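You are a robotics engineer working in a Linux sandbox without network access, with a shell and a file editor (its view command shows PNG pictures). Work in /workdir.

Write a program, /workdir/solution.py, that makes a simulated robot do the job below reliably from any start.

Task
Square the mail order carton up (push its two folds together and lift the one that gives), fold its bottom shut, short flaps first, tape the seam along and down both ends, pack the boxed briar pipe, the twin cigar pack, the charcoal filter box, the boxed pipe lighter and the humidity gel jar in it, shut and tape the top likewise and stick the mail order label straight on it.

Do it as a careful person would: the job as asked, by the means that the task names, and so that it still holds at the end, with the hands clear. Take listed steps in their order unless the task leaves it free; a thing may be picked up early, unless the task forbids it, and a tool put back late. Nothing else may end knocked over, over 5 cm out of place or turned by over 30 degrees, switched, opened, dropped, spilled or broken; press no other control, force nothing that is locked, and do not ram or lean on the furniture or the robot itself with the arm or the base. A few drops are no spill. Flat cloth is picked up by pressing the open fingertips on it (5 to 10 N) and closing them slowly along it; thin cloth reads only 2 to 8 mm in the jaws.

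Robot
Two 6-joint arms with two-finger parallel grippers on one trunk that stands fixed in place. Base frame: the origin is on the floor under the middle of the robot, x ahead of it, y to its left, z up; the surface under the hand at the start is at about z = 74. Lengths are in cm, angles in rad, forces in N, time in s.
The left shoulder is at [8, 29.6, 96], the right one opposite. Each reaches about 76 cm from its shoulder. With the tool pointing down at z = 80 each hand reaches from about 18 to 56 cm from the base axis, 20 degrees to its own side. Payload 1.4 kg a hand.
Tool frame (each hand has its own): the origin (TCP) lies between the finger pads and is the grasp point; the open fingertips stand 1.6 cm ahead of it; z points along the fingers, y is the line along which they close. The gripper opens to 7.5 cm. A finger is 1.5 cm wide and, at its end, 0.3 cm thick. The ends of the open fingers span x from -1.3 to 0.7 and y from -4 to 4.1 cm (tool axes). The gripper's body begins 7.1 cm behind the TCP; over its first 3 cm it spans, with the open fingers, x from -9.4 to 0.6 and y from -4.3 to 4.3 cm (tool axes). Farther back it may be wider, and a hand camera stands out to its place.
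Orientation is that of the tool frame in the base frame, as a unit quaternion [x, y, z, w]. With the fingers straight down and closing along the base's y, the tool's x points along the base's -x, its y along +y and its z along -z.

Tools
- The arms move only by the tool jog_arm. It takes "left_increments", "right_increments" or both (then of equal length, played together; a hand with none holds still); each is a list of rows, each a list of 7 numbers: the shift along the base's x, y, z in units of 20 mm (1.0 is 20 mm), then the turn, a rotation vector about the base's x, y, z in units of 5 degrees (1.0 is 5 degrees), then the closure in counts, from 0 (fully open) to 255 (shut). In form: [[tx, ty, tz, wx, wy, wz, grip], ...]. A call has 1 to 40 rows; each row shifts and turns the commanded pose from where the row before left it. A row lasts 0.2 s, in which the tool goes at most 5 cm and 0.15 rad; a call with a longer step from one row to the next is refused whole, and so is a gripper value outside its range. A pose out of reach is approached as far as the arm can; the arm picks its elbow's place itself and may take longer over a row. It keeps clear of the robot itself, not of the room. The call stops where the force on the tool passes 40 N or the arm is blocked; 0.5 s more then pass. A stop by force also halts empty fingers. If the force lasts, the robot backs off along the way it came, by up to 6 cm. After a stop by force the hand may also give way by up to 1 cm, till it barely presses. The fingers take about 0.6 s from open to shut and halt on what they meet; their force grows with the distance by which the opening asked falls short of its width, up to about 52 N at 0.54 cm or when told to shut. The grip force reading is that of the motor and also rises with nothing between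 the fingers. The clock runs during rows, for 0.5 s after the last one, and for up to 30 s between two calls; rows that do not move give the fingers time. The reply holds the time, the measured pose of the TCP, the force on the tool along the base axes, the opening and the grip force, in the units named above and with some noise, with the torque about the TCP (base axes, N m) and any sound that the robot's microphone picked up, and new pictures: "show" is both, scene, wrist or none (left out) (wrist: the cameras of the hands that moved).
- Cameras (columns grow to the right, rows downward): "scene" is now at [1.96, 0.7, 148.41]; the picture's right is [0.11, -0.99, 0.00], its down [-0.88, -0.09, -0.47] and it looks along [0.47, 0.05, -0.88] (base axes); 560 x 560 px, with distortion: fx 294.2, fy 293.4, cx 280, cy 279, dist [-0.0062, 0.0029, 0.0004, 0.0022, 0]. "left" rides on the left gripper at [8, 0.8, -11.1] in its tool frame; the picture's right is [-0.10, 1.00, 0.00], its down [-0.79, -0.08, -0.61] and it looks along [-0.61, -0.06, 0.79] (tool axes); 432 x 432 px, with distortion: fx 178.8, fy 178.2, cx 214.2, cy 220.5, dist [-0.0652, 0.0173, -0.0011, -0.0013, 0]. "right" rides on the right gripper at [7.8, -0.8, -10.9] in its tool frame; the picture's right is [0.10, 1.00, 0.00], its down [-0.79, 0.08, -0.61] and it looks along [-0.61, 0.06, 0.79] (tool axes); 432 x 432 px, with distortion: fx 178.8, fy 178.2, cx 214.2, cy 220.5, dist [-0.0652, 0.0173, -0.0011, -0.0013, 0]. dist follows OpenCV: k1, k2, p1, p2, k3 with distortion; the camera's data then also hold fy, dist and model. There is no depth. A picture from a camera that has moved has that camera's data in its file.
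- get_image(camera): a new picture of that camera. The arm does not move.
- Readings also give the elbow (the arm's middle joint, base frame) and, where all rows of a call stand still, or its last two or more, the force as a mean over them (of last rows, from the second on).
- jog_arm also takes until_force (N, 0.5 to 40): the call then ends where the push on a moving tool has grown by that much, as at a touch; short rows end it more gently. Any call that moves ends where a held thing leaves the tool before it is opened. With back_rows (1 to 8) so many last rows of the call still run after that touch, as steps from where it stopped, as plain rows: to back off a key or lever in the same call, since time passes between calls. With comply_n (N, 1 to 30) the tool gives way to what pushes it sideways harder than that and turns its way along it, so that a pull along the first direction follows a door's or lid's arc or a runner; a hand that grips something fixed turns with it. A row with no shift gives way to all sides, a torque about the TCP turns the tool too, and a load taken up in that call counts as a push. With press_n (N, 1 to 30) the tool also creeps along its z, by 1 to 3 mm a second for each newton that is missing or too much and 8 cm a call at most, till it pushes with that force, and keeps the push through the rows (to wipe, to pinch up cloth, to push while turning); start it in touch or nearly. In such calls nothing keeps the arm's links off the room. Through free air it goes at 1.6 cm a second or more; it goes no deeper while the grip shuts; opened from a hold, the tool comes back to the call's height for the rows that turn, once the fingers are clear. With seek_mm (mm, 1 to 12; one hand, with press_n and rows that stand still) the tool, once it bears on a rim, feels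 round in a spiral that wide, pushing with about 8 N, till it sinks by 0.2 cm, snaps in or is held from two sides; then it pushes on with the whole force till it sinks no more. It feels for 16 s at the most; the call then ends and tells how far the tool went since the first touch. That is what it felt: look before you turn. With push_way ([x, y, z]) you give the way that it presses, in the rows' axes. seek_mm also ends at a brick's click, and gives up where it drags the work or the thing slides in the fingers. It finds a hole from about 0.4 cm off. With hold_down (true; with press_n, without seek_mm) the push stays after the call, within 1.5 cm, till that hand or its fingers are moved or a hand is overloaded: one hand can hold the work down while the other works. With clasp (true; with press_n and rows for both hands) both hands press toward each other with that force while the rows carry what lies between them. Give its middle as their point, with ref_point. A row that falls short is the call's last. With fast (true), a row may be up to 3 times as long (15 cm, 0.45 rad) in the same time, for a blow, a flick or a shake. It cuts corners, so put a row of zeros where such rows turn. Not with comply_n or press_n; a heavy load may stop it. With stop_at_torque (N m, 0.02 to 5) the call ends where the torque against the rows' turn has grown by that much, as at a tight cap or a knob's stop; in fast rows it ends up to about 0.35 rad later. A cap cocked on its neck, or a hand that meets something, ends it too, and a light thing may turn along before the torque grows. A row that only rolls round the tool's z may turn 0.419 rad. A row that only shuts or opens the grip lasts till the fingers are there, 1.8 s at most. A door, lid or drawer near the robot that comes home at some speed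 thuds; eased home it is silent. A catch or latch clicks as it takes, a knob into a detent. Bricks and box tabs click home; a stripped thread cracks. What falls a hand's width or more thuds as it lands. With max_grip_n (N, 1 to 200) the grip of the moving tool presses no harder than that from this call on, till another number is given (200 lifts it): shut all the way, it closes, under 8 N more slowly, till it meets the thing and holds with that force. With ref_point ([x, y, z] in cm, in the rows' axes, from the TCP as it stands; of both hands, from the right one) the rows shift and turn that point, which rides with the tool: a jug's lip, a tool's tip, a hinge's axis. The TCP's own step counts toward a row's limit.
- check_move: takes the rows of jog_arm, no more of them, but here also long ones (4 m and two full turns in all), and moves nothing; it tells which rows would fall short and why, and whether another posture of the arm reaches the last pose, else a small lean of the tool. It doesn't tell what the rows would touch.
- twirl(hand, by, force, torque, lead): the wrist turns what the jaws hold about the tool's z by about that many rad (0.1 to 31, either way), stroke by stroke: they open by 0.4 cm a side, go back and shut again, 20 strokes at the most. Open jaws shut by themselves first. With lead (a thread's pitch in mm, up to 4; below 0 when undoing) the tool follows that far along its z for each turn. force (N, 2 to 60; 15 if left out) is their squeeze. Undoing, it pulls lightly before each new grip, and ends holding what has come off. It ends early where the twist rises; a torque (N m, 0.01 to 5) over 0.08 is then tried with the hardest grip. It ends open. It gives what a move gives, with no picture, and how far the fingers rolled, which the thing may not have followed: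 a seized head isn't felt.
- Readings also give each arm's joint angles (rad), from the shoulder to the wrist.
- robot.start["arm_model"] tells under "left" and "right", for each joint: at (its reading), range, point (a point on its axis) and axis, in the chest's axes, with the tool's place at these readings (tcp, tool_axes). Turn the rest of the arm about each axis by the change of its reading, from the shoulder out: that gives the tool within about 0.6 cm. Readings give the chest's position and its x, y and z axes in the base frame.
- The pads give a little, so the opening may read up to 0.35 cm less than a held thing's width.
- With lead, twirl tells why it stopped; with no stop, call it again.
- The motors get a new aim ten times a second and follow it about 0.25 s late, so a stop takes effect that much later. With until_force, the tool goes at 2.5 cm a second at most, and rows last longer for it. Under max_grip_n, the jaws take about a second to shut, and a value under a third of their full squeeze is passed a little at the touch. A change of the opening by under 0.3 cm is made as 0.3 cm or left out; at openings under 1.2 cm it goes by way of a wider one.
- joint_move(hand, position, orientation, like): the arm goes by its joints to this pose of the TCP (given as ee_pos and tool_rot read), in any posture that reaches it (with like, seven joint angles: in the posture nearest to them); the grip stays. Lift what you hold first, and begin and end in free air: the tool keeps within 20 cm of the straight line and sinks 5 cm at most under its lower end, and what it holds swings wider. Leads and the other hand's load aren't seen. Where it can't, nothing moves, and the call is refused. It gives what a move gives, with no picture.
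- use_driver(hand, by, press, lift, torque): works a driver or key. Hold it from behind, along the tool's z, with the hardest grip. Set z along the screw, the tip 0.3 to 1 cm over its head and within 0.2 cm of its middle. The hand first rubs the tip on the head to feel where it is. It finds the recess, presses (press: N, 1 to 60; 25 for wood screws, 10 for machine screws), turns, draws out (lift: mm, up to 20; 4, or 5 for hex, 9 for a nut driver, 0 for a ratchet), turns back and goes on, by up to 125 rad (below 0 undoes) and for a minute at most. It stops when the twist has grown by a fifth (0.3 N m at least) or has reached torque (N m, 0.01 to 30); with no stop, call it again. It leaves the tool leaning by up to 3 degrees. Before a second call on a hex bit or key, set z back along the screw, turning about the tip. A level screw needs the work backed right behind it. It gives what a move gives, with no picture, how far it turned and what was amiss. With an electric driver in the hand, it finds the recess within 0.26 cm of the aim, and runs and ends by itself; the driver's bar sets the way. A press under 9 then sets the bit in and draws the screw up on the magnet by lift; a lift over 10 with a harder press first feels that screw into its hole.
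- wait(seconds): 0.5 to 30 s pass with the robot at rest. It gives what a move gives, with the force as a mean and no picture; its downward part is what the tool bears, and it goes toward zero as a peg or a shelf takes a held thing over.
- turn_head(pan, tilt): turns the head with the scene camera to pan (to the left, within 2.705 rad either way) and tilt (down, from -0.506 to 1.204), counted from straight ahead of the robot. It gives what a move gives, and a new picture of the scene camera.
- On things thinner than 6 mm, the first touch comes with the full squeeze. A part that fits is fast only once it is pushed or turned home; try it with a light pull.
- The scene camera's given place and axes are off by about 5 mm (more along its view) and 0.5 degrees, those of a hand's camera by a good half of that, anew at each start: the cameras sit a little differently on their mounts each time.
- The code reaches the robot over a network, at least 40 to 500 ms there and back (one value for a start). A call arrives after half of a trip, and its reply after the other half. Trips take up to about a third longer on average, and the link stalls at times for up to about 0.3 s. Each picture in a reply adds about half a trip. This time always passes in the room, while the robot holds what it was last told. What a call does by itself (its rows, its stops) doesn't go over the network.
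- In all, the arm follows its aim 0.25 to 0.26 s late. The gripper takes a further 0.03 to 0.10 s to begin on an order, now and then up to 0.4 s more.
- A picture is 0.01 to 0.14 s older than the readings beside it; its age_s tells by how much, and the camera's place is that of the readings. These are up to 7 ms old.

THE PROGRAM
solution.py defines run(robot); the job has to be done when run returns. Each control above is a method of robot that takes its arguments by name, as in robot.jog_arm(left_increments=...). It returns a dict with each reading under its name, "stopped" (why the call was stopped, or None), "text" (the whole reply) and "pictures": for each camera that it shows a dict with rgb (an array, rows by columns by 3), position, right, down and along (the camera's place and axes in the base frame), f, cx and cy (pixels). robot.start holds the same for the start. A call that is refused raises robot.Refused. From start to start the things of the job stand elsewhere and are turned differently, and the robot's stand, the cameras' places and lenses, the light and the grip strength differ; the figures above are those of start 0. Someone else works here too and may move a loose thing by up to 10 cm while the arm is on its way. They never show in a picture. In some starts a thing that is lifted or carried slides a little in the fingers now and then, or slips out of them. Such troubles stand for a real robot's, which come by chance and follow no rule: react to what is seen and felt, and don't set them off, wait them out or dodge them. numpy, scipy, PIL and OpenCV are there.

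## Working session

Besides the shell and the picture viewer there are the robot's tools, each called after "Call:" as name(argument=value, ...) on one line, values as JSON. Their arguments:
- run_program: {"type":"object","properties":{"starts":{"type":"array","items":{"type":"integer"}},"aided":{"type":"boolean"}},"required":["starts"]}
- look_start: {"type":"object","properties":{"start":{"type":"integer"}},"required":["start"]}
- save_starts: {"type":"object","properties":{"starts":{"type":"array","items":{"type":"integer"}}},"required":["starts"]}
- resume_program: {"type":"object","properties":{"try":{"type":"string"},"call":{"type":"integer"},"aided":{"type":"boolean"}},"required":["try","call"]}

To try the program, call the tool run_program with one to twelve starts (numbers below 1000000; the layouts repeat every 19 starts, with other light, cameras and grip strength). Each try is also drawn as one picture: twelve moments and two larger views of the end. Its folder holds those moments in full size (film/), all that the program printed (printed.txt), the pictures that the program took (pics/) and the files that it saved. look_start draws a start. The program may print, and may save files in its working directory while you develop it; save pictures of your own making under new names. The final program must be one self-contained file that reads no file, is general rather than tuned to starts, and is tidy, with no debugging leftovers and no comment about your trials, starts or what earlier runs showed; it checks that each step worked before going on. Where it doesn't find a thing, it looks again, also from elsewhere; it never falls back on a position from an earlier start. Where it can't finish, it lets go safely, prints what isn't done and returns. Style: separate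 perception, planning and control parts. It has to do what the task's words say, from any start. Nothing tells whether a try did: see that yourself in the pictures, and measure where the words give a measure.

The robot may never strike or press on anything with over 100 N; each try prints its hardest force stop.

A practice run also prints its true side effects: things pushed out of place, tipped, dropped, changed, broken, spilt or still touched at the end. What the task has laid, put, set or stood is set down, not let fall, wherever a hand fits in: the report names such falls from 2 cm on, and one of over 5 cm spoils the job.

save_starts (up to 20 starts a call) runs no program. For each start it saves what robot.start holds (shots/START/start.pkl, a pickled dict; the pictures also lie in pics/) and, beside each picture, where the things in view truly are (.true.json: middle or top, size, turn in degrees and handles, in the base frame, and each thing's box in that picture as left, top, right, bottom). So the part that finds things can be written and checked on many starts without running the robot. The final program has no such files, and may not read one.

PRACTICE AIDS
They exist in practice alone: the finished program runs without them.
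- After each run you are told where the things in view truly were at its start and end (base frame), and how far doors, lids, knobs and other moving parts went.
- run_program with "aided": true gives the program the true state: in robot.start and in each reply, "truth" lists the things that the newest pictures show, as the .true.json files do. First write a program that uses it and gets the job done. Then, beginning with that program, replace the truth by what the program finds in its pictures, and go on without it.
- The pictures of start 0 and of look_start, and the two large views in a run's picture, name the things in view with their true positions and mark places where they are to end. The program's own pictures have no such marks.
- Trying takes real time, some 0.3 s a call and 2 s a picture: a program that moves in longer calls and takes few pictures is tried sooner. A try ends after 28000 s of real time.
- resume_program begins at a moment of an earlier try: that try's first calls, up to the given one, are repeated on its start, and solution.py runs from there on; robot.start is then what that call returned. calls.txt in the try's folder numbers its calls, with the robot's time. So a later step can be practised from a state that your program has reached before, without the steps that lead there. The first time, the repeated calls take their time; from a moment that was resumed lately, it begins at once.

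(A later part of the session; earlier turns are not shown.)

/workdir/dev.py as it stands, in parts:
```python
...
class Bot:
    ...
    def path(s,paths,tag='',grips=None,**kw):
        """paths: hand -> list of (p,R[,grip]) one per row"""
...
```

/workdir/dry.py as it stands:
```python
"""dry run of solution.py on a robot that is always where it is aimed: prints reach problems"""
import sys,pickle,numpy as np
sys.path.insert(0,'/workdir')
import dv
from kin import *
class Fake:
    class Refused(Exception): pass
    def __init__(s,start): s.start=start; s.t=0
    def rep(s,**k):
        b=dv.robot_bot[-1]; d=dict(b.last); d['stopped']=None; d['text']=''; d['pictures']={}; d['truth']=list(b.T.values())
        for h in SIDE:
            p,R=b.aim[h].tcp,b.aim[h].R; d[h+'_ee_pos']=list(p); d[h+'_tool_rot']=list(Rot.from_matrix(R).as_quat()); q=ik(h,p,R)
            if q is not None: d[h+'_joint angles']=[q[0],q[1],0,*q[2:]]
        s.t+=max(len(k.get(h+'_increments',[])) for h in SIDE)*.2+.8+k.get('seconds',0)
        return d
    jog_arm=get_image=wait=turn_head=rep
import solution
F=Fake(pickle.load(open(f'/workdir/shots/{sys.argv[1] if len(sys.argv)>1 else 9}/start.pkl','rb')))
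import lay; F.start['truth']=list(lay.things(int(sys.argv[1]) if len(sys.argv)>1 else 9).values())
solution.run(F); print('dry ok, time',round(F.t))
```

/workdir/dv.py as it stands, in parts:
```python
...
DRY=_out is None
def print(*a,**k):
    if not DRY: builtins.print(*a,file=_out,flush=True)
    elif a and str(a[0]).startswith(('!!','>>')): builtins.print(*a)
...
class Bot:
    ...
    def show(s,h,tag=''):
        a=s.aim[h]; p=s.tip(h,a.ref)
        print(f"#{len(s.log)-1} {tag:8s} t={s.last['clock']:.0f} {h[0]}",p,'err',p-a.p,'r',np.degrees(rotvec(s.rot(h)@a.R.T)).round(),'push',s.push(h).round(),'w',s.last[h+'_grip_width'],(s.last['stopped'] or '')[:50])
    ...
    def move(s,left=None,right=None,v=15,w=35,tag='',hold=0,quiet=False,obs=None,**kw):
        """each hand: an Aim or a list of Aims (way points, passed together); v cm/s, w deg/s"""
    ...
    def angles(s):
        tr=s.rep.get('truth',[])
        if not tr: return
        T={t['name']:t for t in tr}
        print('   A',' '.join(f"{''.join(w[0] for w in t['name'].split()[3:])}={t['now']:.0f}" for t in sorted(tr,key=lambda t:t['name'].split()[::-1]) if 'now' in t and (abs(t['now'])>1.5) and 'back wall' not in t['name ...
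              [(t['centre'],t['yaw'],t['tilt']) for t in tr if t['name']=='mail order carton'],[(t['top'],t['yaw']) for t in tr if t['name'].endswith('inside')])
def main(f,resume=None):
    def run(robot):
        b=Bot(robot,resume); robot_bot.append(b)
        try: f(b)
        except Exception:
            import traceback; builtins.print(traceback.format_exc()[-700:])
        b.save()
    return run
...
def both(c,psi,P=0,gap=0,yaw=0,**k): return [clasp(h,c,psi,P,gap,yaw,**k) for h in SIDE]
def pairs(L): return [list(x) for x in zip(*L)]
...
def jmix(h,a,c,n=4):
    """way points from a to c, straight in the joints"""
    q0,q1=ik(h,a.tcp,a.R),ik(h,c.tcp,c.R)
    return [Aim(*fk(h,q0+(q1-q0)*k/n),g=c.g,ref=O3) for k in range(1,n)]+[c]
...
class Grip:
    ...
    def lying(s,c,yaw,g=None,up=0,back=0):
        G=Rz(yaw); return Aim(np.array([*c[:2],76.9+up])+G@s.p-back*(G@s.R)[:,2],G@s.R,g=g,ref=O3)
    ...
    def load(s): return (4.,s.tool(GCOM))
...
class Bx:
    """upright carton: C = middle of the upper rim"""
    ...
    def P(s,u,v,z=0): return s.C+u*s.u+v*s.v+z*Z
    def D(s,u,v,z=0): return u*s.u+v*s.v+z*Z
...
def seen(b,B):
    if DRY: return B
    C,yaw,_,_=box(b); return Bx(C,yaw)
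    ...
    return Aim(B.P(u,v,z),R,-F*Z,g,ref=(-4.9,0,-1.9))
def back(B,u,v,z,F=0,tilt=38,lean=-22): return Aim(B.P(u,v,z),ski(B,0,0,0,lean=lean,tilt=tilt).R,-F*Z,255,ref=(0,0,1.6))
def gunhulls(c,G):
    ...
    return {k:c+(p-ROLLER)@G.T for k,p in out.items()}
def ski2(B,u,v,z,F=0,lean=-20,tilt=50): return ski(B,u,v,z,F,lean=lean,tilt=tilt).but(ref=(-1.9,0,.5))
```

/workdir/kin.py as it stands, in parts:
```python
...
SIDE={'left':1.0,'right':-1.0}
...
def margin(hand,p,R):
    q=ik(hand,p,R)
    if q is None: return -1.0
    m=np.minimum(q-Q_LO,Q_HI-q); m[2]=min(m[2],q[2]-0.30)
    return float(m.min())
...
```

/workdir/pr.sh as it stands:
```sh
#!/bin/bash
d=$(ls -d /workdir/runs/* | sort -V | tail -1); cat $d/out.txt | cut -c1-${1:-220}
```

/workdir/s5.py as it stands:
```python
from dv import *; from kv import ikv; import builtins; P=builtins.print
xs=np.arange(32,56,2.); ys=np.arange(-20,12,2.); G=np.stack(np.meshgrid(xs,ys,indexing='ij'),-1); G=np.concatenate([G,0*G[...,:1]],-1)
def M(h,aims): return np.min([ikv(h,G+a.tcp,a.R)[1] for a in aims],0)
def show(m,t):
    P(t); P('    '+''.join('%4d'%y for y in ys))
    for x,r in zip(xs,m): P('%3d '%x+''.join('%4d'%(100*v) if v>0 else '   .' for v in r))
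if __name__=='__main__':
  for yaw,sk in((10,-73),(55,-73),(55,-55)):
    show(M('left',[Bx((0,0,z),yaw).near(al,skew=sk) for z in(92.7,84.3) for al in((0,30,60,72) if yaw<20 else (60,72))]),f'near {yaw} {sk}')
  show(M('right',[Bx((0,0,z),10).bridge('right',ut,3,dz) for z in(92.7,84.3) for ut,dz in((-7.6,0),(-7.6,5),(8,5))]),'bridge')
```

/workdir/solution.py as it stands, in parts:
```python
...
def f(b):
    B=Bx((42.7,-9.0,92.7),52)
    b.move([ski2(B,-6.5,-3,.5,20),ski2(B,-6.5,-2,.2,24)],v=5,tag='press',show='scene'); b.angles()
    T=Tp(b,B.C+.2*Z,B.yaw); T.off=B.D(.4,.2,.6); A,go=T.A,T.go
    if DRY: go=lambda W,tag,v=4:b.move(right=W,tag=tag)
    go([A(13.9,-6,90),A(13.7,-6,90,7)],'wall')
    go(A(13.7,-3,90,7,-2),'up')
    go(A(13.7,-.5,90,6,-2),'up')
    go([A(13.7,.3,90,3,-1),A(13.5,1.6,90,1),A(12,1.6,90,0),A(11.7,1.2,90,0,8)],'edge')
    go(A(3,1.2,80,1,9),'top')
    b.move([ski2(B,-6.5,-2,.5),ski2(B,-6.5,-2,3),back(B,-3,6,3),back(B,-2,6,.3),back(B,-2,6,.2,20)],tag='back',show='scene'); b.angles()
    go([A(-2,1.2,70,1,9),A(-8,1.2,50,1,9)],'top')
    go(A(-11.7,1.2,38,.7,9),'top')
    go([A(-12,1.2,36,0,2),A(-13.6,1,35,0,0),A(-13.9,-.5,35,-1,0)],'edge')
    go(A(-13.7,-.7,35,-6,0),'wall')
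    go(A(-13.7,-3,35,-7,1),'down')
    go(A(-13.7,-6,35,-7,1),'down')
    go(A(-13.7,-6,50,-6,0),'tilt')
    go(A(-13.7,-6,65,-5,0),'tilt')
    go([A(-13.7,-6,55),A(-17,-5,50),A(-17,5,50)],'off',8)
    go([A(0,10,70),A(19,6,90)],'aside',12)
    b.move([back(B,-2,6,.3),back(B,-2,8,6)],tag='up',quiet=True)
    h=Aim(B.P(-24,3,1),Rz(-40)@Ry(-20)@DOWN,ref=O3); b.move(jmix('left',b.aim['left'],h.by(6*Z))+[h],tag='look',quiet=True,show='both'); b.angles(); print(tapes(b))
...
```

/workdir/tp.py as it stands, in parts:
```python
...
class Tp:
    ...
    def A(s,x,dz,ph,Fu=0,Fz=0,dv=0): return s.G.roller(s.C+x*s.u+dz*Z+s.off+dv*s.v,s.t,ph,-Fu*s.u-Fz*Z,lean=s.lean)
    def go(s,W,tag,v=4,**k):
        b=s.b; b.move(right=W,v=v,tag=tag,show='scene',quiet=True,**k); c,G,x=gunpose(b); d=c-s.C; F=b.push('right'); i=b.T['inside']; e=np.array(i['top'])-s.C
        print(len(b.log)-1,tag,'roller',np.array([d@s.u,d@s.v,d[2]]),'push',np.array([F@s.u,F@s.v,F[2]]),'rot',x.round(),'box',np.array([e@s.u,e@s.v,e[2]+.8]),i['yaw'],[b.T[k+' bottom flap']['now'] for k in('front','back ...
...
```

View /workdir/v/a.png

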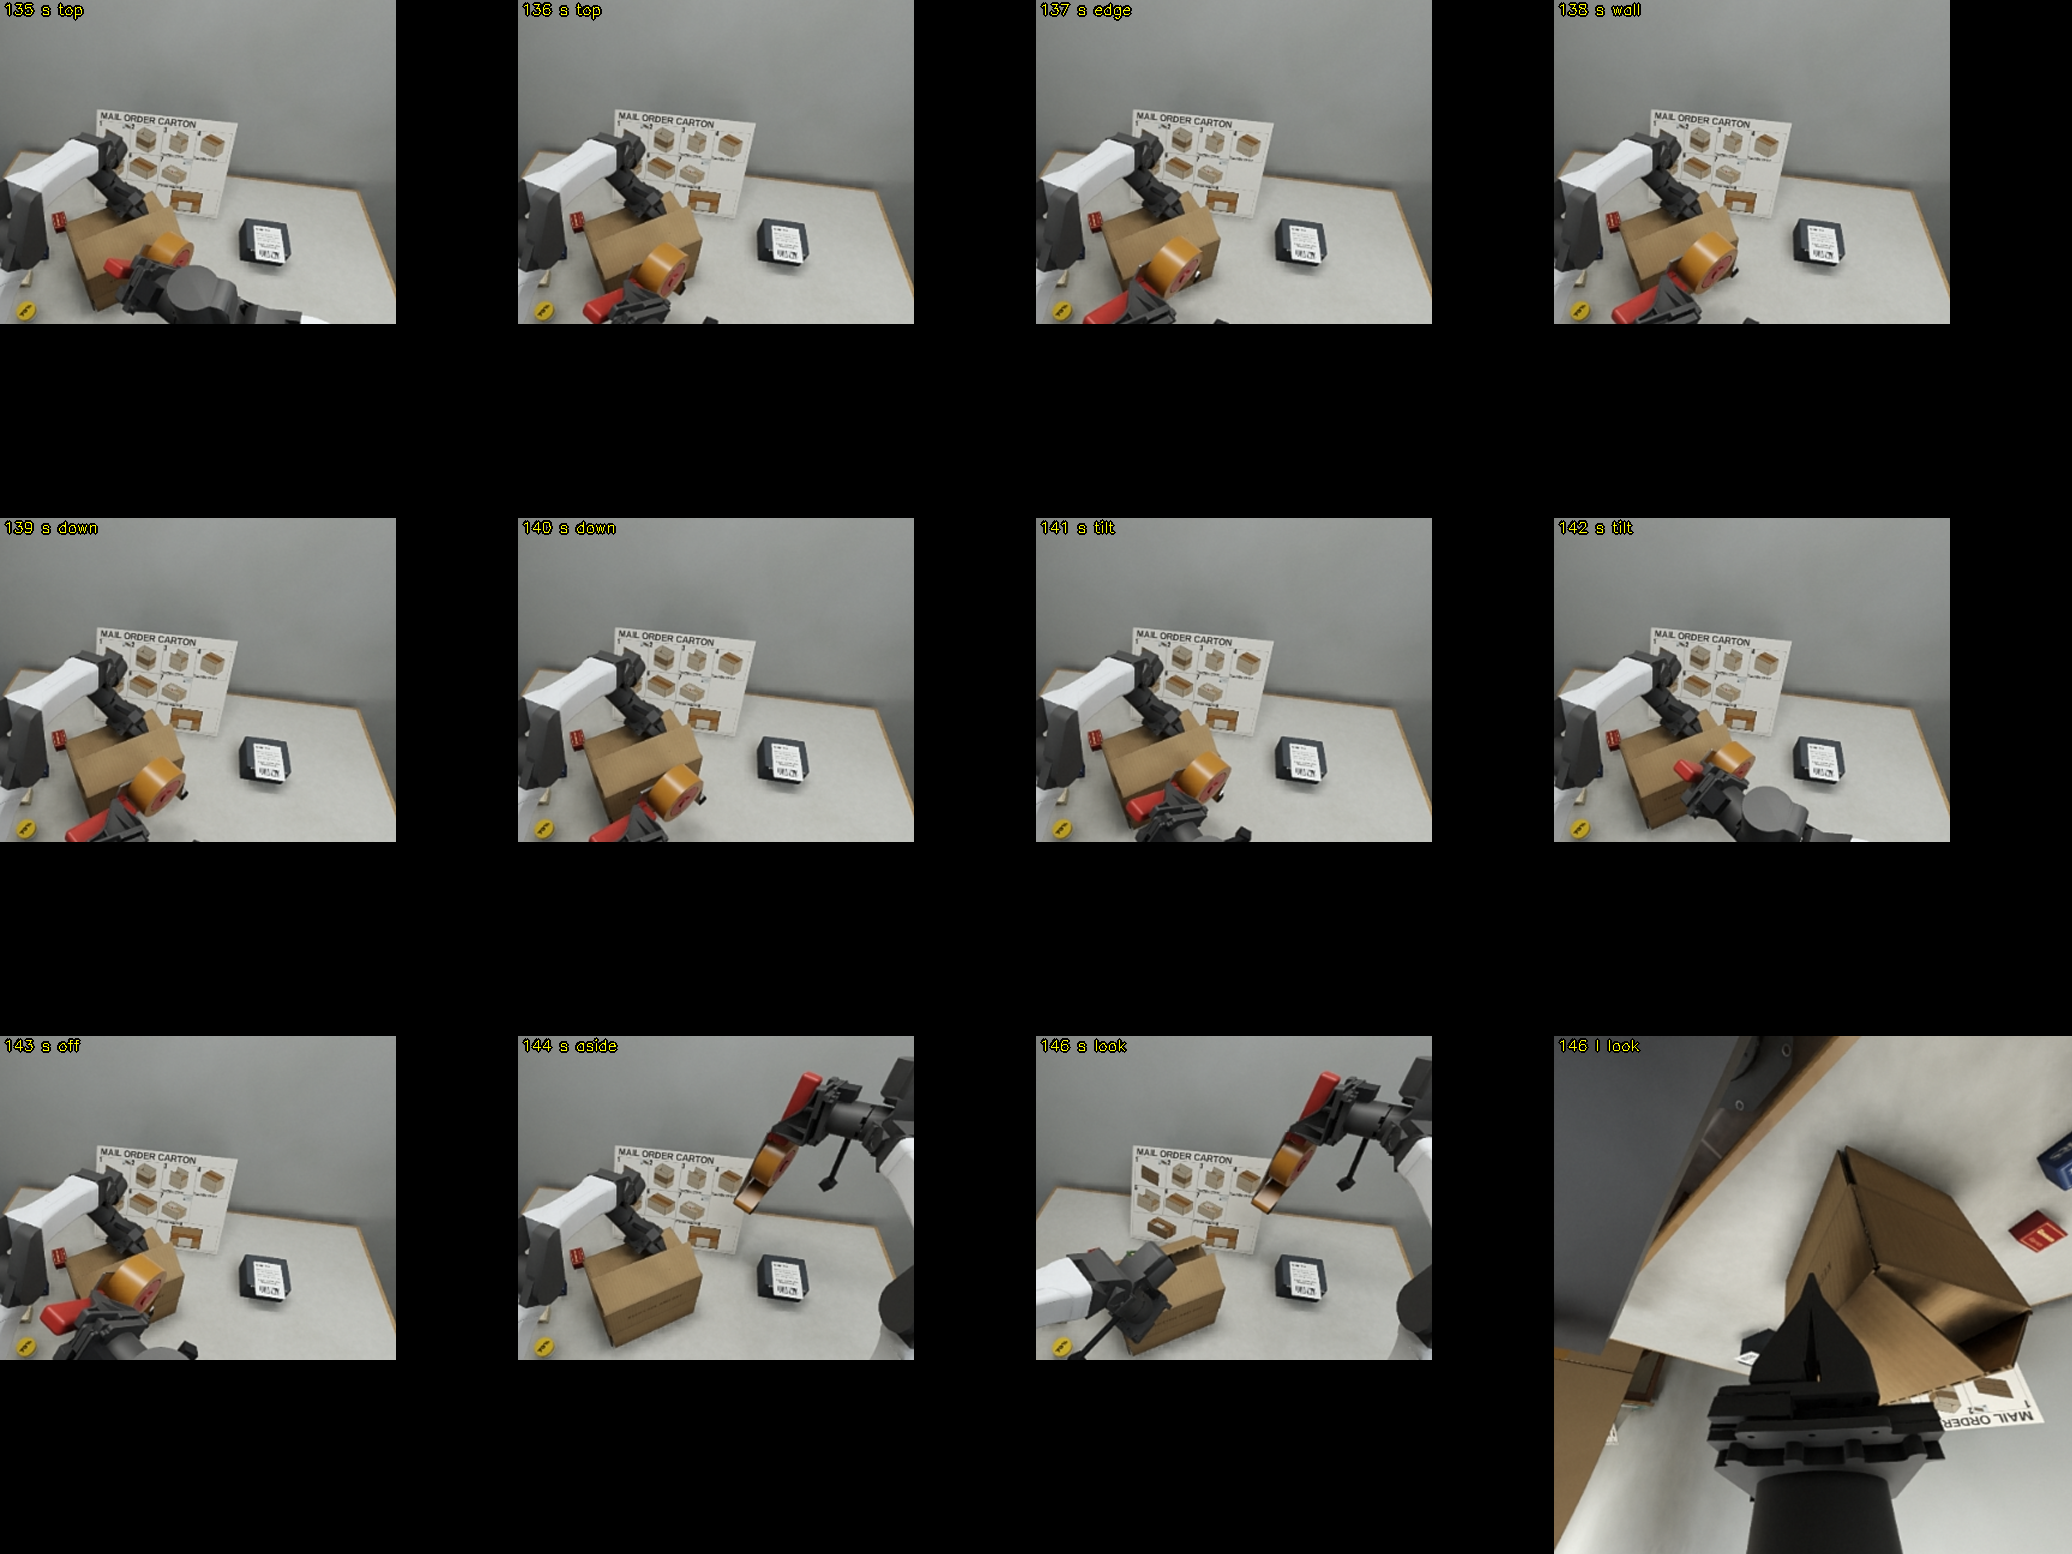

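```bash
cd /workdir; python3 mont.py last scene 3 3.6 250,200,400,370 0,3,5; python3 - <<'E'
import pickle
for r,ks in(('046',(110,111,112,113,114,127)),('047',(128,131,133)),('036',(119,120,121,122,134))):
  L=pickle.load(open(f'runs/{r}_start9/log.pkl','rb'))
  for k in ks:
    print(r,k,{''.join(w[0] for w in t['name'].split()[3:]):(t['now'],t['centre'][2]) for t in L[k].get('truth',[]) if 'now' in t},L[k]['left_force'],L[k]['left_moment'])
E
```

```text
(612, 1620, 3)
046 110 {'fbf': (40.3, 96.0), 'lbf': (88.0, 92.5), 'bbf': (46.5, 95.7), 'lw': (88.6, 87.6), 'rbf': (88.3, 92.5), 'bw': (91.4, 87.6), 'ltf': (-1.1, 78.7)} [1.9, -1.0, 2.3] [0.06, 0.01, -0.02]
046 111 {'lbf': (88.6, 92.4), 'fbf': (54.7, 95.2), 'bbf': (54.5, 95.2), 'lw': (88.6, 87.6), 'rbf': (88.5, 92.4), 'bw': (91.4, 87.6), 'ltf': (-1.1, 78.6)} [0.5, 0.5, 5.9] [0.19, -0.06, 0.05]
046 112 {'lbf': (89.4, 92.3), 'fbf': (79.6, 93.5), 'lw': (88.5, 87.6), 'bbf': (79.4, 93.5), 'bw': (91.5, 87.6), 'rbf': (89.4, 92.3), 'ltf': (-1.1, 78.6), 'ftf': (6.9, 78.3)} [3.2, -0.2, 12.7] [0.71, -0.4, -0.02]
046 113 {'lbf': (89.4, 92.3), 'fbf': (80.0, 93.4), 'lw': (88.5, 87.6), 'bbf': (79.8, 93.5), 'bw': (91.5, 87.6), 'rbf': (89.4, 92.3), 'ltf': (-1.1, 78.6), 'ftf': (6.3, 78.3)} [1.6, 0.2, 24.0] [1.97, -0.95, 0.08]
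046 114 {'lbf': (89.4, 92.3), 'fbf': (81.2, 93.4), 'lw': (88.5, 87.6), 'bbf': (82.8, 93.2), 'bw': (91.5, 87.6), 'rbf': (89.5, 92.3), 'ltf': (-1.1, 78.6), 'ftf': (5.5, 78.3)} [-0.3, 0.9, 28.8] [2.17, -1.1, 0.15]
046 127 {'lbf': (89.5, 92.3), 'fbf': (81.8, 93.3), 'lw': (88.3, 87.6), 'bbf': (84.7, 93.1), 'bw': (91.7, 87.6), 'rbf': (89.6, 92.3), 'ltf': (-1.1, 78.6)} [0.0, 0.3, 28.4] [2.11, -1.1, 0.05]
047 128 {'lbf': (89.7, 92.2), 'fbf': (82.5, 93.2), 'lw': (88.3, 87.5), 'bbf': (90.0, 92.5), 'bw': (91.7, 87.3), 'rbf': (89.7, 92.2), 'ltf': (-1.1, 78.5)} [-6.6, 5.6, 32.7] [2.62, -1.41, 0.38]
047 131 {'lbf': (89.8, 92.1), 'fbf': (83.7, 93.1), 'lw': (87.7, 87.4), 'bbf': (90.1, 92.4), 'bw': (92.3, 87.2), 'rbf': (89.8, 92.1), 'ltf': (-1.3, 78.4)} [-5.2, 5.4, 35.4] [3.03, -1.56, 0.55]
047 133 {'lbf': (89.8, 92.2), 'fbf': (85.1, 93.1), 'bbf': (90.1, 92.4), 'lw': (87.7, 87.5), 'rbf': (89.8, 92.2), 'bw': (92.3, 87.2), 'ltf': (-3.5, 78.5)} [-5.1, 3.7, 33.2] [2.8, -1.64, 0.26]
036 119 {'lbf': (89.4, 92.4), 'rbf': (93.2, 92.1), 'rw': (87.8, 87.6), 'fbf': (75.8, 93.8), 'lw': (87.8, 87.6), 'bbf': (75.0, 93.8), 'bw': (92.2, 87.6), 'rtf': (0.8, 78.6)} [-3.5, 2.0, 9.4] [0.06, 0.11, 0.03]
036 120 {'lbf': (89.3, 92.4), 'rbf': (90.8, 92.3), 'rw': (87.7, 87.6), 'fbf': (73.2, 94.0), 'bbf': (70.2, 94.2), 'lw': (87.7, 87.6), 'bw': (92.3, 87.6), 'rtf': (0.8, 78.7)} [-4.2, 2.3, 11.9] [0.04, -0.02, 0.05]
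036 121 {'lbf': (89.4, 92.4), 'rbf': (90.7, 92.4), 'fbf': (75.6, 93.8), 'bbf': (71.5, 94.1), 'lw': (87.7, 87.6), 'rw': (87.7, 87.7), 'bw': (92.3, 87.7), 'rtf': (0.8, 78.8)} [-1.4, -0.5, 8.7] [0.04, 0.01, 0.03]
036 122 {'lbf': (90.0, 92.3), 'lw': (87.7, 87.6), 'rbf': (90.7, 92.3), 'fbf': (90.3, 92.7), 'bbf': (90.0, 92.7), 'rw': (87.7, 87.6), 'bw': (92.3, 87.6), 'ftf': (3.0, 78.3)} [1.5, -2.8, 21.6] [-0.03, 0.25, -0.05]
036 134 {'lbf': (90.0, 92.3), 'lw': (87.7, 87.6), 'fbf': (90.3, 92.7), 'bbf': (90.3, 92.7), 'bw': (92.3, 87.6), 'rbf': (90.7, 92.3), 'ftf': (3.4, 78.3)} [1.6, -1.2, 21.7] [-0.07, 0.22, 0.02]
```

View /workdir/v/a.png

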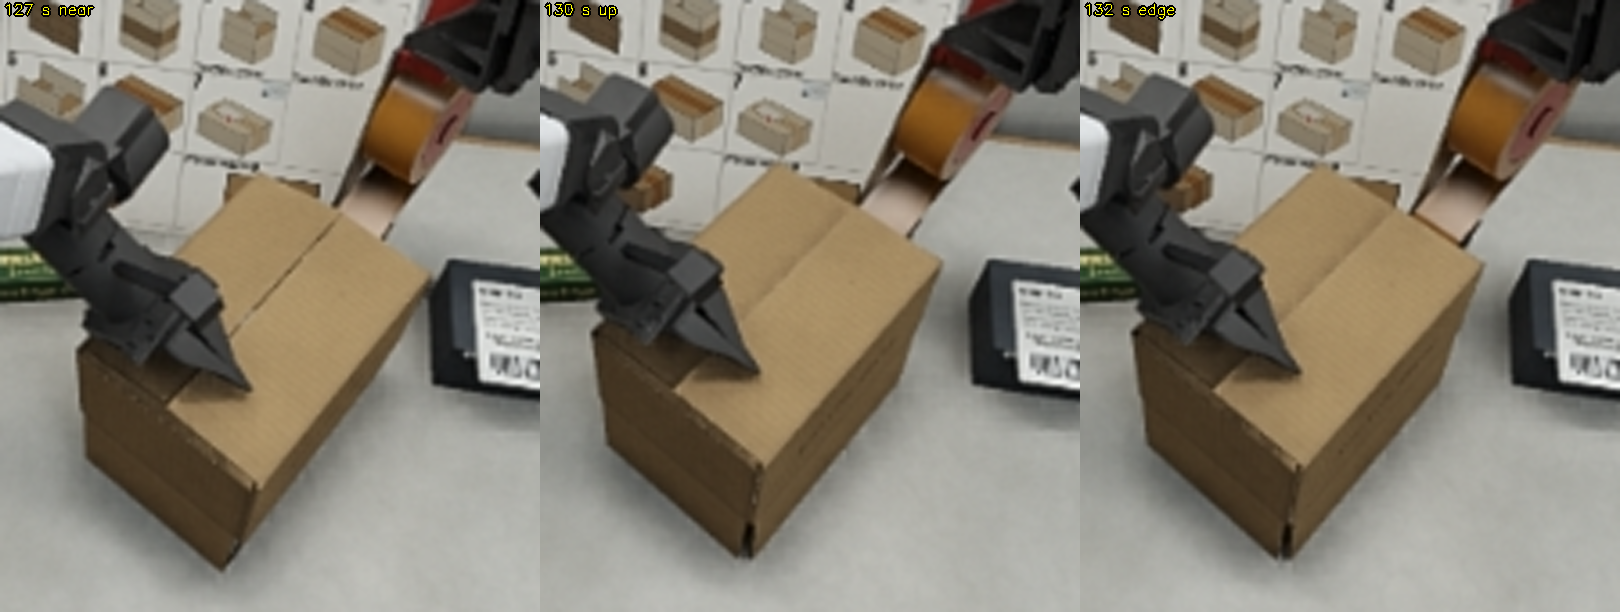

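```bash
cd /workdir; sed -i 's/lean=-20,tilt=50): return ski/lean=-20,tilt=30): return ski/; s/def back(B,u,v,z,F=0,tilt=38/def back(B,u,v,z,F=0,tilt=34/' dv.py
python3 - <<'E'
s=open('solution.py').read()
s=s.replace("[ski2(B,-6.5,-3,.5,20),ski2(B,-6.5,-2,.2,24)]","[ski2(B,-6.5,-3,.3,22)]").replace("    T=Tp(","    B=seen(b,B); T=Tp(").replace("B.D(.4,.2,.6)","B.D(0,.3,.3)")
open('solution.py','w').write(s)
E
python3 dry.py
```

```text
dry ok, time 39
```

Call:
resume_program(try="runs/046_start9", call=127, aided=true)

```text
start 9: the program ran to its end; ended at 413 s after 19 calls; force stops 0; side effects: wc gun is still touched; picture: runs/048_start9/film.png
truly, at the start (base frame, cm): mail order carton middle [37.0, 3.4, 74.2], turned -98.0 degrees; boxed briar pipe middle [58.5, 10.2, 75.9], turned -84.0 degrees; mail order carton inside top [32.6, 4.0, 82.8], turned -98.0 degrees; twin cigar pack middle [38.0, 39.1, 75.3], turned -84.0 degrees; charcoal filter box middle [46.7, 32.5, 75.7], turned 101.0 degrees; boxed pipe lighter middle [58.4, 27.5, 75.4], turned 21.0 degrees; humidity gel jar middle [27.9, 29.9, 75.9], turned -30.0 degrees; mail order label middle [48.9, -35.1, 81.5], turned -98.0 degrees; red tape gun middle [32.0, -47.0, 76.9], turned 2.0 degrees; label feeder middle [51.5, -35.4, 77.7], turned -98.0 degrees; mail order carton right wall middle [34.2, -17.4, 74.5], turned to 2.0 degrees (shut 90.0, open 0.0); mail order carton right bottom flap middle [25.2, -16.2, 74.5], turned to -0.0 degrees (shut 90.0, open 0.0); mail order carton back wall middle [34.7, -13.4, 75.2], turned to 178.0 degrees (shut 90.0, open 0.0); mail order carton back bottom flap middle [25.4, -12.1, 75.2], turned to 0.0 degrees (shut 90.0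, open 0.0); mail order carton back top flap middle [44.0, -14.7, 75.2], turned to 0.0 degrees (shut 90.0, open 0.0)
truly, at the end (base frame, cm): mail order carton middle [37.3, -16.2, 87.6], turned -38.0 degrees; boxed briar pipe middle [58.5, 10.2, 75.9], turned -84.0 degrees; mail order carton inside top [42.6, -9.4, 92.1], turned -38.0 degrees; charcoal filter box middle [46.7, 32.5, 75.7], turned 101.0 degrees; boxed pipe lighter middle [58.4, 27.5, 75.4], turned 21.0 degrees; humidity gel jar middle [27.9, 29.9, 75.9], turned -30.0 degrees; mail order label middle [48.9, -35.1, 81.5], turned -98.0 degrees; red tape gun middle [61.4, -24.8, 113.5], turned 80.0 degrees; mail order carton left wall middle [32.8, -1.7, 87.6], turned to 88.5 degrees (shut 90.0, open 0.0); mail order carton left bottom flap middle [36.1, -4.4, 92.3], turned to 90.0 degrees (shut 90.0, open 0.0); mail order carton left top flap middle [32.7, -1.6, 78.7], turned to -1.1 degrees (shut 90.0, open 0.0); mail order carton back bottom flap middle [45.6, -6.2, 92.7], turned to 89.8 degrees (shut 90.0, open 0.0); mail order carton front bottom flap middle [39.9, -12.8, 92.7], turned to 90.2 degrees (shut 90.0, open 0.0); mail order carton back wall middle [48.3, -2.8, 87.6], turned to 91.5 degrees (shut 90.0, open 0.0); mail order carton back top flap middle [48.3, -2.8, 78.3], turned to -0.4 degrees (shut 90.0, open 0.0); mail order carton front top flap middle [37.3, -16.1, 78.3], turned to 1.9 degrees (shut 90.0, open 0.0)
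truly, parts that move: mail order carton right wall turns from 90 (shut) to 0 (open) degrees: 2 at the start, 2 to 2 on the way, 2 at the end; mail order carton right bottom flap turns from 90 (shut) to 0 (open) degrees: -0 at the start, -0 to 90.1 on the way, 90 at the end; mail order carton back wall turns from 90 (shut) to 0 (open) degrees: 178 at the start, 91.5 to 178 on the way, 91.5 at the end; mail order carton back bottom flap turns from 90 (shut) to 0 (open) degrees: 0 at the start, 0 to 89.8 on the way, 89.8 at the end; mail order carton back top flap turns from 90 (shut) to 0 (open) degrees: 0 at the start, -0.4 to 0 on the way, -0.4 at the end; mail order carton left bottom flap turns from 90 (shut) to 0 (open) degrees: 89.5 at the start, 89.5 to 90 on the way, 90 at the end; mail order carton front bottom flap turns from 90 (shut) to 0 (open) degrees: 81.8 at the start, 81.8 to 90.3 on the way, 90.2 at the end; mail order carton left wall turns from 90 (shut) to 0 (open) degrees: 88.4 at the start, 88.4 to 88.5 on the way, 88.5 at the end
```

```bash
cd /workdir; ./pr.sh 200
```

```text
#128 press    t=355 l [35.  -6.8 92.7] err [-0.7  0.6 -0.3] r [ 0.  4. -1.] push [  1.  -2. -24.] w 0.0 
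   A bbf=85 fbf=90 lbf=90 rbf=90 lw=88 [([37.1, -16.2, 87.6], -38.0, 90)] [([42.4, -9.4, 92.1], -38.0)]
129 wall roller [14.3  0.4 -6. ] push [-6.3 -1.6 -0. ] rot [-0.  1. -1.] box [0. 0. 0.] -38.0 [90.3, 84.7] None None
130 up roller [14.1  0.5 -2.8] push [-6.3 -1.8  1.6] rot [-1.  2. -3.] box [0. 0. 0.] -38.0 [90.3, 84.8] rip None
131 up roller [14.   0.9 -0.1] push [-5.1 -2.4  0.9] rot [-0.  2. -2.] box [0. 0. 0.] -38.0 [90.3, 84.8] rip None
132 edge roller [12.   0.6  1.2] push [ 0.  -1.3 -7.2] rot [ 1.  2. -2.] box [-0.1 -0.1  0. ] -38.0 [90.3, 89.7] rip None
133 top roller [ 2.5 -0.   1.2] push [-0.4 -1.7 -8. ] rot [-0.  2. -2.] box [-0.  -0.1  0. ] -38.0 [90.3, 89.8] rip, rip None
#134 back     t=375 l [43.9 -3.3 92.8] err [-0.6  0.1 -0.1] r [ 2.  1. -1.] push [  2.  -1. -20.] w 0.0 
   A bbf=90 fbf=90 lbf=90 rbf=90 lw=88 [([37.1, -16.2, 87.6], -38.0, 90)] [([42.4, -9.3, 92.1], -38.0)]
135 top roller [-7.8 -0.9  1. ] push [-2.  -2.3 -6.3] rot [-2.  0. -2.] box [-0.1  0.1  0. ] -38.0 [90.3, 89.8] rip, rip, rip, rip None
136 top roller [-10.9  -1.3   1.1] push [-3.7 -3.6 -5.2] rot [-2. -1. -2.] box [-0.1  0.1  0. ] -38.0 [90.3, 89.8] rip, rip None
137 edge roller [-13.3  -0.7   0.5] push [-1.4 -2.5  1.2] rot [-2. -1. -2.] box [-0.1  0.1  0. ] -38.0 [90.3, 89.8] None None
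138 wall roller [-9.6 -3.7  1.5] push [-0.  -0.9  0.1] rot [-2. -1. -2.] box [-0.1  0.1  0. ] -38.0 [90.3, 89.8] snap None
139 down roller [-8.3 -4.4  1. ] push [-0.6 -1.3 -3.3] rot [-2. -1. -2.] box [-0.1  0.1  0. ] -38.0 [90.3, 89.8] None None
140 down roller [-7.  -4.5  1.1] push [-1.2 -1.7 -7.8] rot [-3. -1. -2.] box [-0.1  0.1  0. ] -38.0 [90.3, 89.8] None None
141 tilt roller [-5.1 -3.9  0.9] push [-3.  -1.3 -8.5] rot [-3.  0. -2.] box [-0.1  0.1  0. ] -38.0 [90.3, 89.8] None None
142 tilt roller [-5.9  0.2  1.3] push [-3.1 -2.1 -6. ] rot [-3.  1. -2.] box [-0.1  0.1  0. ] -38.0 [90.3, 89.8] rip None
143 off roller [-16.4  -0.7   4.7] push [-3.  -5.4  3.1] rot [-3.  0. -2.] box [-0.   0.4  0. ] -38.0 [90.3, 89.8] rip None
144 aside roller [18.6  0.6  6.6] push [ 0.2 -0.6 -1. ] rot [ 0.  3. -2.] box [-0.   0.4  0. ] -38.0 [90.3, 89.8] snap None
   A bbf=90 fbf=90 lbf=90 ftf=2 lw=88 [([37.3, -16.2, 87.6], -38.0, 90)] [([42.6, -9.4, 92.1], -38.0)]
{}
```

```bash
cd /workdir
cat >> dv.py <<'E'
def hug(c,psi,P=0,gap=0,yaw=0,beta=40,g=None): return both(c,psi,P,gap-4,yaw,beta=beta,g=g)
E
cat > s10.py <<'E'
from s5 import *
for yaw,beta in((-38,40),(-38,55),(-15,45)):
  for i,h in enumerate(SIDE):
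    m=M(h,[hug((0,0,z),psi,0,gap,yaw,beta)[i] for z,psi,gap in((87.6,5,4),(87.6,5,0),(93,45,0),(86.5,95,0),(86.5,95,3),(80,95,0),(80,95,3))])
    show(m[1:8],f'{h} {yaw} {beta} (rows from 34)')
E
python3 s10.py
```

```text
left -38 40 (rows from 34)
     -20 -18 -16 -14 -12 -10  -8  -6  -4  -2   0   2   4   6   8  10
 32    .   .   .   .   .   .   .   .   .   .   .   .   .   .   .   .
 34    .   .   .   .   .   .   .   .   .   .   .   .   .   .   .   .
 36    .   .   .   .   .   .   .   .   .   .   .   .   .   .   .   .
 38    .   .   .   .   .   .   .   .   .   .   .   .   .   .   .   .
 40    .   .   .   .   .   .   .   .   .   .   .   .   .   .   .   .
 42    .   .   .   .   .   .   .   .   .   .   .   .   .   .   .   .
 44    .   .   .   .   .   .   .   .   .   .   .   .   .   .   .   .
right -38 40 (rows from 34)
     -20 -18 -16 -14 -12 -10  -8  -6  -4  -2   0   2   4   6   8  10
 32    .   .   .   .   .   .   .   .   .   .   .   .   .   .   .   .
 34    .   .   .   .   .   .   .   .   .   .   .   .   .   .   .   .
 36    .   .   .   .   .   .   .   .   .   .   .   .   .   .   .   .
 38    .   .   .   .   .   .   .   .   .   .   .   .   .   .   .   .
 40    .   .   .   .   .   .   .   .   .   .   .   .   .   .   .   .
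 42    .   .   .   .   .   .   .   .   .   .   .   .   .   .   .   .
 44    .   .   .   .   .   .   .   .   .   .   .   .   .   .   .   .
left -38 55 (rows from 34)
     -20 -18 -16 -14 -12 -10  -8  -6  -4  -2   0   2   4   6   8  10
 32    .   .   .   .   .   1   3   4   5   5   4   3   2   0   .   .
 34    .   .   .   .   .   .   .   .   .   .   .   .   .   .   .   .
 36    .   .   .   .   .   .   .   .   .   .   .   .   .   .   .   .
 38    .   .   .   .   .   .   .   .   .   .   .   .   .   .   .   .
 40    .   .   .   .   .   .   .   .   .   .   .   .   .   .   .   .
 42    .   .   .   .   .   .   .   .   .   .   .   .   .   .   .   .
 44    .   .   .   .   .   .   .   .   .   .   .   .   .   .   .   .
right -38 55 (rows from 34)
     -20 -18 -16 -14 -12 -10  -8  -6  -4  -2   0   2   4   6   8  10
 32    .   .   .   .   .   .   .   .   .   .   .   .   .   .   .   .
 34    .   .   .   .   .   .   .   .   .   .   .   .   .   .   .   .
 36    .   .   .   .   .   .   .   .   .   .   .   .   .   .   .   .
 38    .   .   .   .   .   .   .   .   .   .   .   .   .   .   .   .
 40    .   .   .   .   .   .   .   .   .   .   .   .   .   .   .   .
 42    .   .   .   .   .   .   .   .   .   .   .   .   .   .   .   .
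 44    .   .   .   .   .   .   .   .   .   .   .   .   .   .   .   .
left -15 45 (rows from 34)
     -20 -18 -16 -14 -12 -10  -8  -6  -4  -2   0   2   4   6   8  10
 32    .   .   .   .   .   .   .   .   .   .   .   .   .   .   .   .
 34    0   .   .   .   .   .   .   .   .   .   .   .   .   .   .   .
 36    3   3   0   .   .   .   .   .   .   .   .   .   .   .   .   3
 38    6   9   6   4   2   0   .   .   .   .   .   .   .   0   4   9
 40    9  14  12  10   8   7   5   4   3   2   2   3   5   7  10   8
 42   12  17  19  17  15  13  11  10   9   9   9  10  11   9   4   .
 44   14  19  24  23  21  19  18  17  16  16  13   8   4   .   .   .
right -15 45 (rows from 34)
     -20 -18 -16 -14 -12 -10  -8  -6  -4  -2   0   2   4   6   8  10
 32    .   .   .   .   .   .   .   .   .   .   .   .   .   .   .   .
 34    .   .   .   .   .   .   .   .   .   .   .   .   .   .   .   .
 36    .   .   .   .   .   .   .   .   .   .   .   .   .   .   .   .
 38    .   .   .   .   .   .   .   .   .   .   .   .   .   .   .   .
 40    .   .   .   .   .   .   .   .   .   .   .   .   .   .   .   .
 42    .   .   .   .   .   .   .   .   .   .   .   .   .   .   .   .
 44    .   .   .   .   .   .   .   .   .   .   .   .   .   .   .   .
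```

View /workdir/v/lay.png

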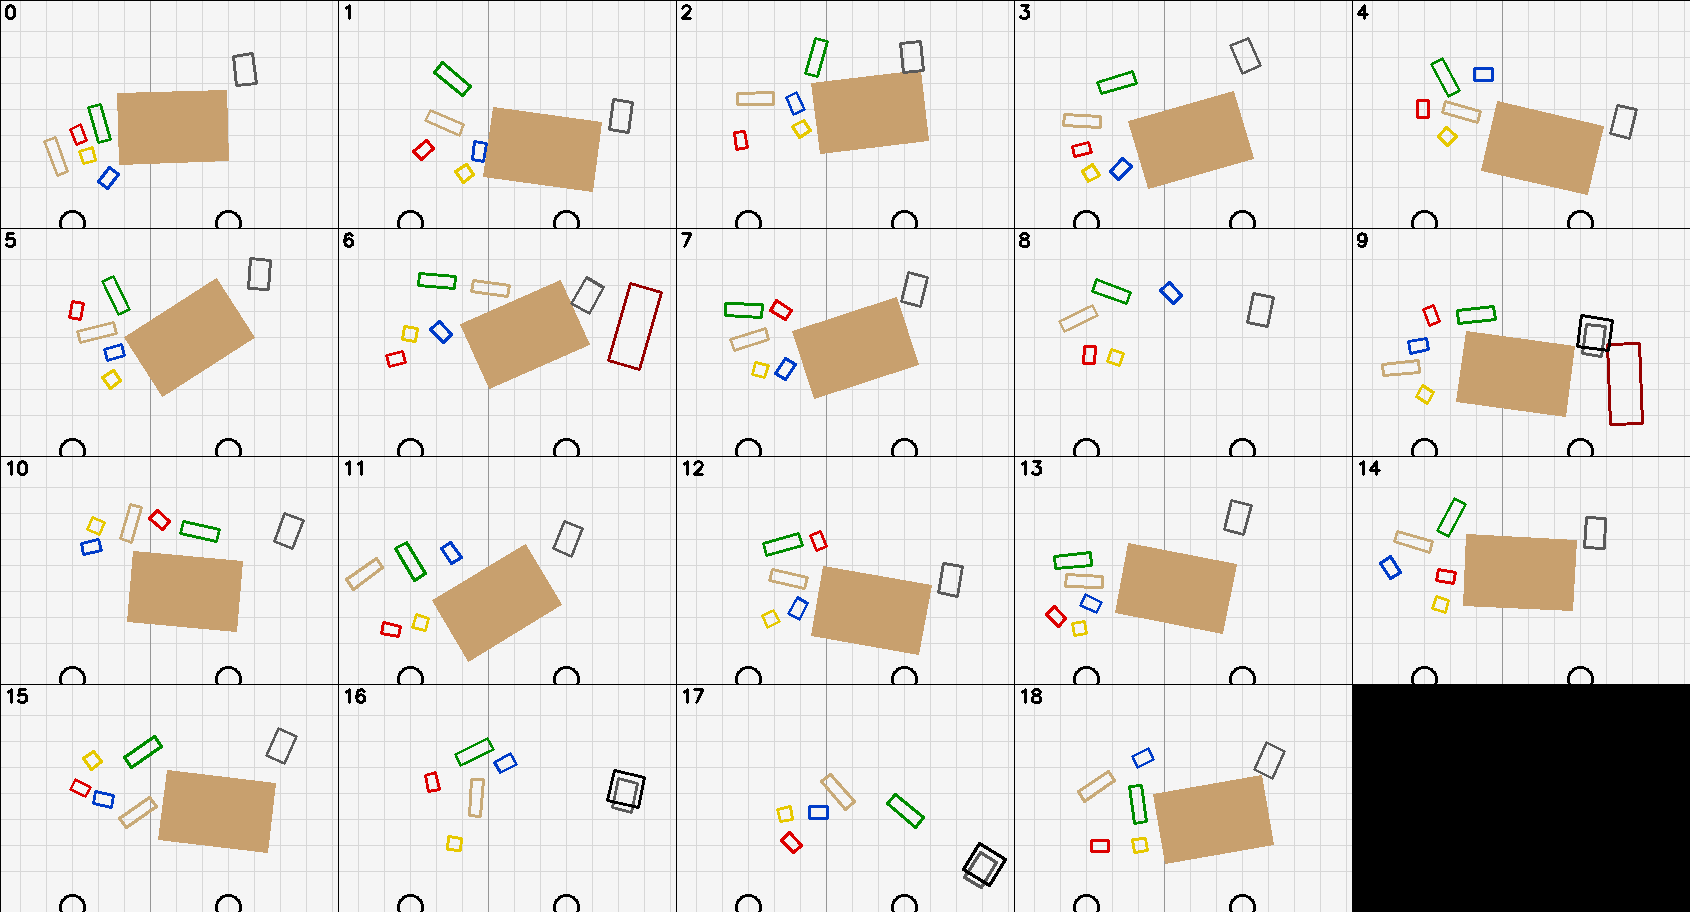

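```bash
cd /workdir; cat > s10.py <<'E'
from s5 import *
ps=range(-15,136,15)
P(' '*26+''.join('%8d'%p for p in ps))
for half,c,yaw in((8.7,(42,-9),-38),(8.7,(42,-9),-15),(8.7,(42,-9),0),(8.7,(46,-9),0),(12.7,(42,-9),10),(12.7,(42,-9),52)):
  for i,h in enumerate(SIDE):
    for z in(87,93):
      row=[]
      for psi in ps:
        r=[]
        for beta in range(20,66,5):
          a=both((*c,z),psi,0,half-12.7,yaw,beta=beta)[i]; r.append((margin(h,a.tcp,a.R),beta))
        m,be=max(r); row.append('%4d/%2d '%(100*m,be) if m>0 else '    .   ')
      P('%4.1f %s %3d %s %d   '%(half,c,yaw,h[0],z),''.join(row))
E
python3 s10.py
```

```text
                               -15       0      15      30      45      60      75      90     105     120     135
 8.7 (42, -9) -38 l 87        .     29/40   61/60   71/60   77/60   80/60   43/65     .       .       .       .   
 8.7 (42, -9) -38 l 93        .     38/45   61/60   71/60   77/60   75/65   18/65     .       .       .       .   
 8.7 (42, -9) -38 r 87        .       .       .       .       .       .       .       .       .       .       .   
 8.7 (42, -9) -38 r 93        .       .       .       .       .       .       .       .       .       .       .   
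 8.7 (42, -9) -15 l 87        .     18/20   42/25   45/30   44/30   43/30   42/30   42/30   42/30   18/20     .   
 8.7 (42, -9) -15 l 93       3/20   33/20   47/30   45/30   44/30   43/30   42/30   42/30   31/25    4/20     .   
 8.7 (42, -9) -15 r 87        .       .       .     25/20   36/25   33/25   31/30   31/30   31/30   33/30   36/30 
 8.7 (42, -9) -15 r 93        .       .     20/20   38/25   36/25   33/25   31/30   31/30   31/30   33/30   26/20 
 8.7 (42, -9)   0 l 87        .       .     13/20   25/35   15/40    7/40    1/45     .      1/60    6/60    8/45 
 8.7 (42, -9)   0 l 93        .     12/20   34/55   25/35   15/40    7/40    1/45     .      1/60    6/55    4/40 
 8.7 (42, -9)   0 r 87        .       .     30/30   52/40   60/45   65/45   65/45   67/40   38/40   11/25     .   
 8.7 (42, -9)   0 r 93        .      9/20   46/40   52/40   64/45   65/45   65/45   49/45   20/35     .       .   
 8.7 (46, -9)   0 l 87        .      8/20   27/20   27/35   18/40   10/45    5/50    4/55    5/60    8/50    3/35 
 8.7 (46, -9)   0 l 93       4/20   23/20   37/35   27/35   18/40   10/45    5/50    4/55    5/60    6/45    3/35 
 8.7 (46, -9)   0 r 87        .      4/20   36/35   59/45   62/45   63/45   64/45   61/45   27/35     .       .   
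 8.7 (46, -9)   0 r 93        .     15/25   51/40   59/45   62/45   63/45   64/45   42/40   10/35     .       .   
12.7 (42, -9)  10 l 87        .       .      1/65   18/40    6/35     .       .       .       .       .      2/60 
12.7 (42, -9)  10 l 93        .       .     27/60   19/35    6/35     .       .       .       .       .      0/55 
12.7 (42, -9)  10 r 87        .      1/30   41/50   58/55   76/60   87/60   79/65   42/65    5/65     .       .   
12.7 (42, -9)  10 r 93        .     11/35   51/55   63/60   79/65   87/60   57/65   21/65     .       .       .   
12.7 (42, -9)  52 l 87        .       .       .       .       .       .       .       .       .       .       .   
12.7 (42, -9)  52 l 93        .       .      6/25     .       .       .       .       .       .       .       .   
12.7 (42, -9)  52 r 87        .      7/65   22/65   44/65   45/65    9/65     .       .       .       .       .   
12.7 (42, -9)  52 r 93        .      7/65   22/65   44/65   24/65     .       .       .       .       .       .   
```

```bash
cd /workdir; cat > solution.py <<'E'
import sys; sys.path.insert(0,'/workdir')
from tp import *
def f(b):
    B=Bx((42.7,-9.0,92.7),52)
    b.move([ski2(B,-6.5,-3,.3,22,tilt=32)],v=5,tag='press',show='scene'); b.angles()
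    B=seen(b,B); T=Tp(b,B.C+.2*Z,B.yaw); T.off=B.D(0,0,.3); A,go=T.A,T.go
    if DRY: go=lambda W,tag,v=4:b.move(right=W,tag=tag)
    go([A(13.9,-6.5,90),A(13.7,-6.5,90,7),A(13.7,-3,90,7,-1),A(13.7,-1.5,90,6,-1),A(13.9,-1,90,1,-1),A(13.9,2,90),A(11.5,2,90),A(11.3,1.2,90,0,8),A(3,1.2,80,1,9)],'top')
    b.move([ski2(B,-6.5,-3,.5),ski2(B,-6.5,-2,3),back(B,-3,6,3),back(B,-2,6,.3),back(B,-2,6,.2,20)],tag='back')
    T.off=B.D(0,1,.3)
    go([A(-2,1.2,70,1,9),A(-8,1.2,50,1,9),A(-11.5,1.2,40,.7,9)],'top')
    go([A(-11.8,1.2,38,0,1),A(-14.6,1,38,0,0),A(-14.6,-2.5,38,0,0)],'edge')
    go(A(-13.7,-3,38,-6,1),'wall')
    go(A(-13.7,-6.5,38,-7,1),'down')
    go(A(-13.7,-6.5,50,-6,0),'tilt')
    go(A(-13.7,-6.5,65,-5,0),'tilt')
    go([A(-13.7,-6.5,55),A(-17,-5,50),A(-17,5,50)],'off',8)
    Fl=T.G; c2=np.array([31,-49.])
    b.move(right=[A(-8,8,60),*jmix('right',A(-8,8,60),Fl.lying(c2,28,up=14),6)],tag='park',quiet=True)
    b.move(right=Fl.lying(c2,28),v=8,quiet=True); b.load['right']=None
    b.move(right=Fl.lying(c2,28),quiet=True); b.move(right=Fl.lying(c2,28,0),hold=3,quiet=True)
    b.move([back(B,-2,6,.3),back(B,-2,14,6)],Fl.lying(c2,28,up=12),tag='up',quiet=True,show='scene')
    c=np.array([43,-9,87.6]); H=lambda psi,P=0,gap=0,z=87.6,g=None,be=25:hug((*c[:2],z),psi,P,gap,-15,be,g)
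    l,r=H(90,0,7,g=0)
    b.move(jmix('left',b.aim['left'],l),jmix('right',b.aim['right'],r),tag='hug',show='both')
    b.move(*pairs([H(90),H(90,6)]),v=6,tag='align',show='scene'); b.angles()
    b.move(*pairs([H(90),H(90,0,3,g=110),H(20,0,3,be=20),H(20,be=20),H(20,8,be=20)]),v=8,w=45,tag='hug',show='scene'); b.angles()
    b.move(*pairs([H(20,8,z=90,be=20),H(40,8,z=94),H(65,8,z=94.5),H(90,8,z=92.5),H(110,8,z=88.5,be=20),H(110,8,z=86.5,be=20)]),v=8,tag='roll',show='scene'); b.angles()
    b.move(*pairs([H(110,z=86.5,be=20),H(110,0,3,z=86.5,be=20),H(65,0,3),H(20,0,3,be=20),H(20,be=20),H(20,8,be=20)]),v=8,w=45,tag='hug',show='scene'); b.angles()
    b.move(*pairs([H(20,8,z=90,be=20),H(40,8,z=91),H(65,8,z=90),H(90,8,z=87),H(110,8,z=81.5,be=20),H(110,8,z=79.2,be=20)]),v=8,tag='roll',show='scene'); b.angles()
    b.move(*pairs([H(110,z=79.2,be=20),H(110,0,3,z=80,be=20),H(90,0,6,z=90)]),tag='off',show='scene'); b.angles()
run=main(f,(46,127))
E
python3 dry.py
```

```text
!! margin up left 7 8 -1.0 [49.9  4.3 99.9] None
Traceback (most recent call last):
  File "/workdir/dv.py", line 133, in run
    try: f(b)
         ~^^^
  File "/workdir/solution.py", line 25, in f
    b.move(jmix('left',b.aim['left'],l),jmix('right',b.aim['right'],r),tag='hug',show='both')
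           ~~~~^^^^^^^^^^^^^^^^^^^^^^^^
  File "/workdir/dv.py", line 157, in jmix
    return [Aim(*fk(h,q0+(q1-q0)*k/n),g=c.g,ref=O3) for k in range(1,n)]+[c]
                          ~~^~~
TypeError: unsupported operand type(s) for -: 'float' and 'NoneType'

dry ok, time 40
```

```bash
cd /workdir; sed -i 's/back(B,-2,14,6)/back(B,-6,9,6)/' solution.py; python3 dry.py
```

```text
dry ok, time 66
```

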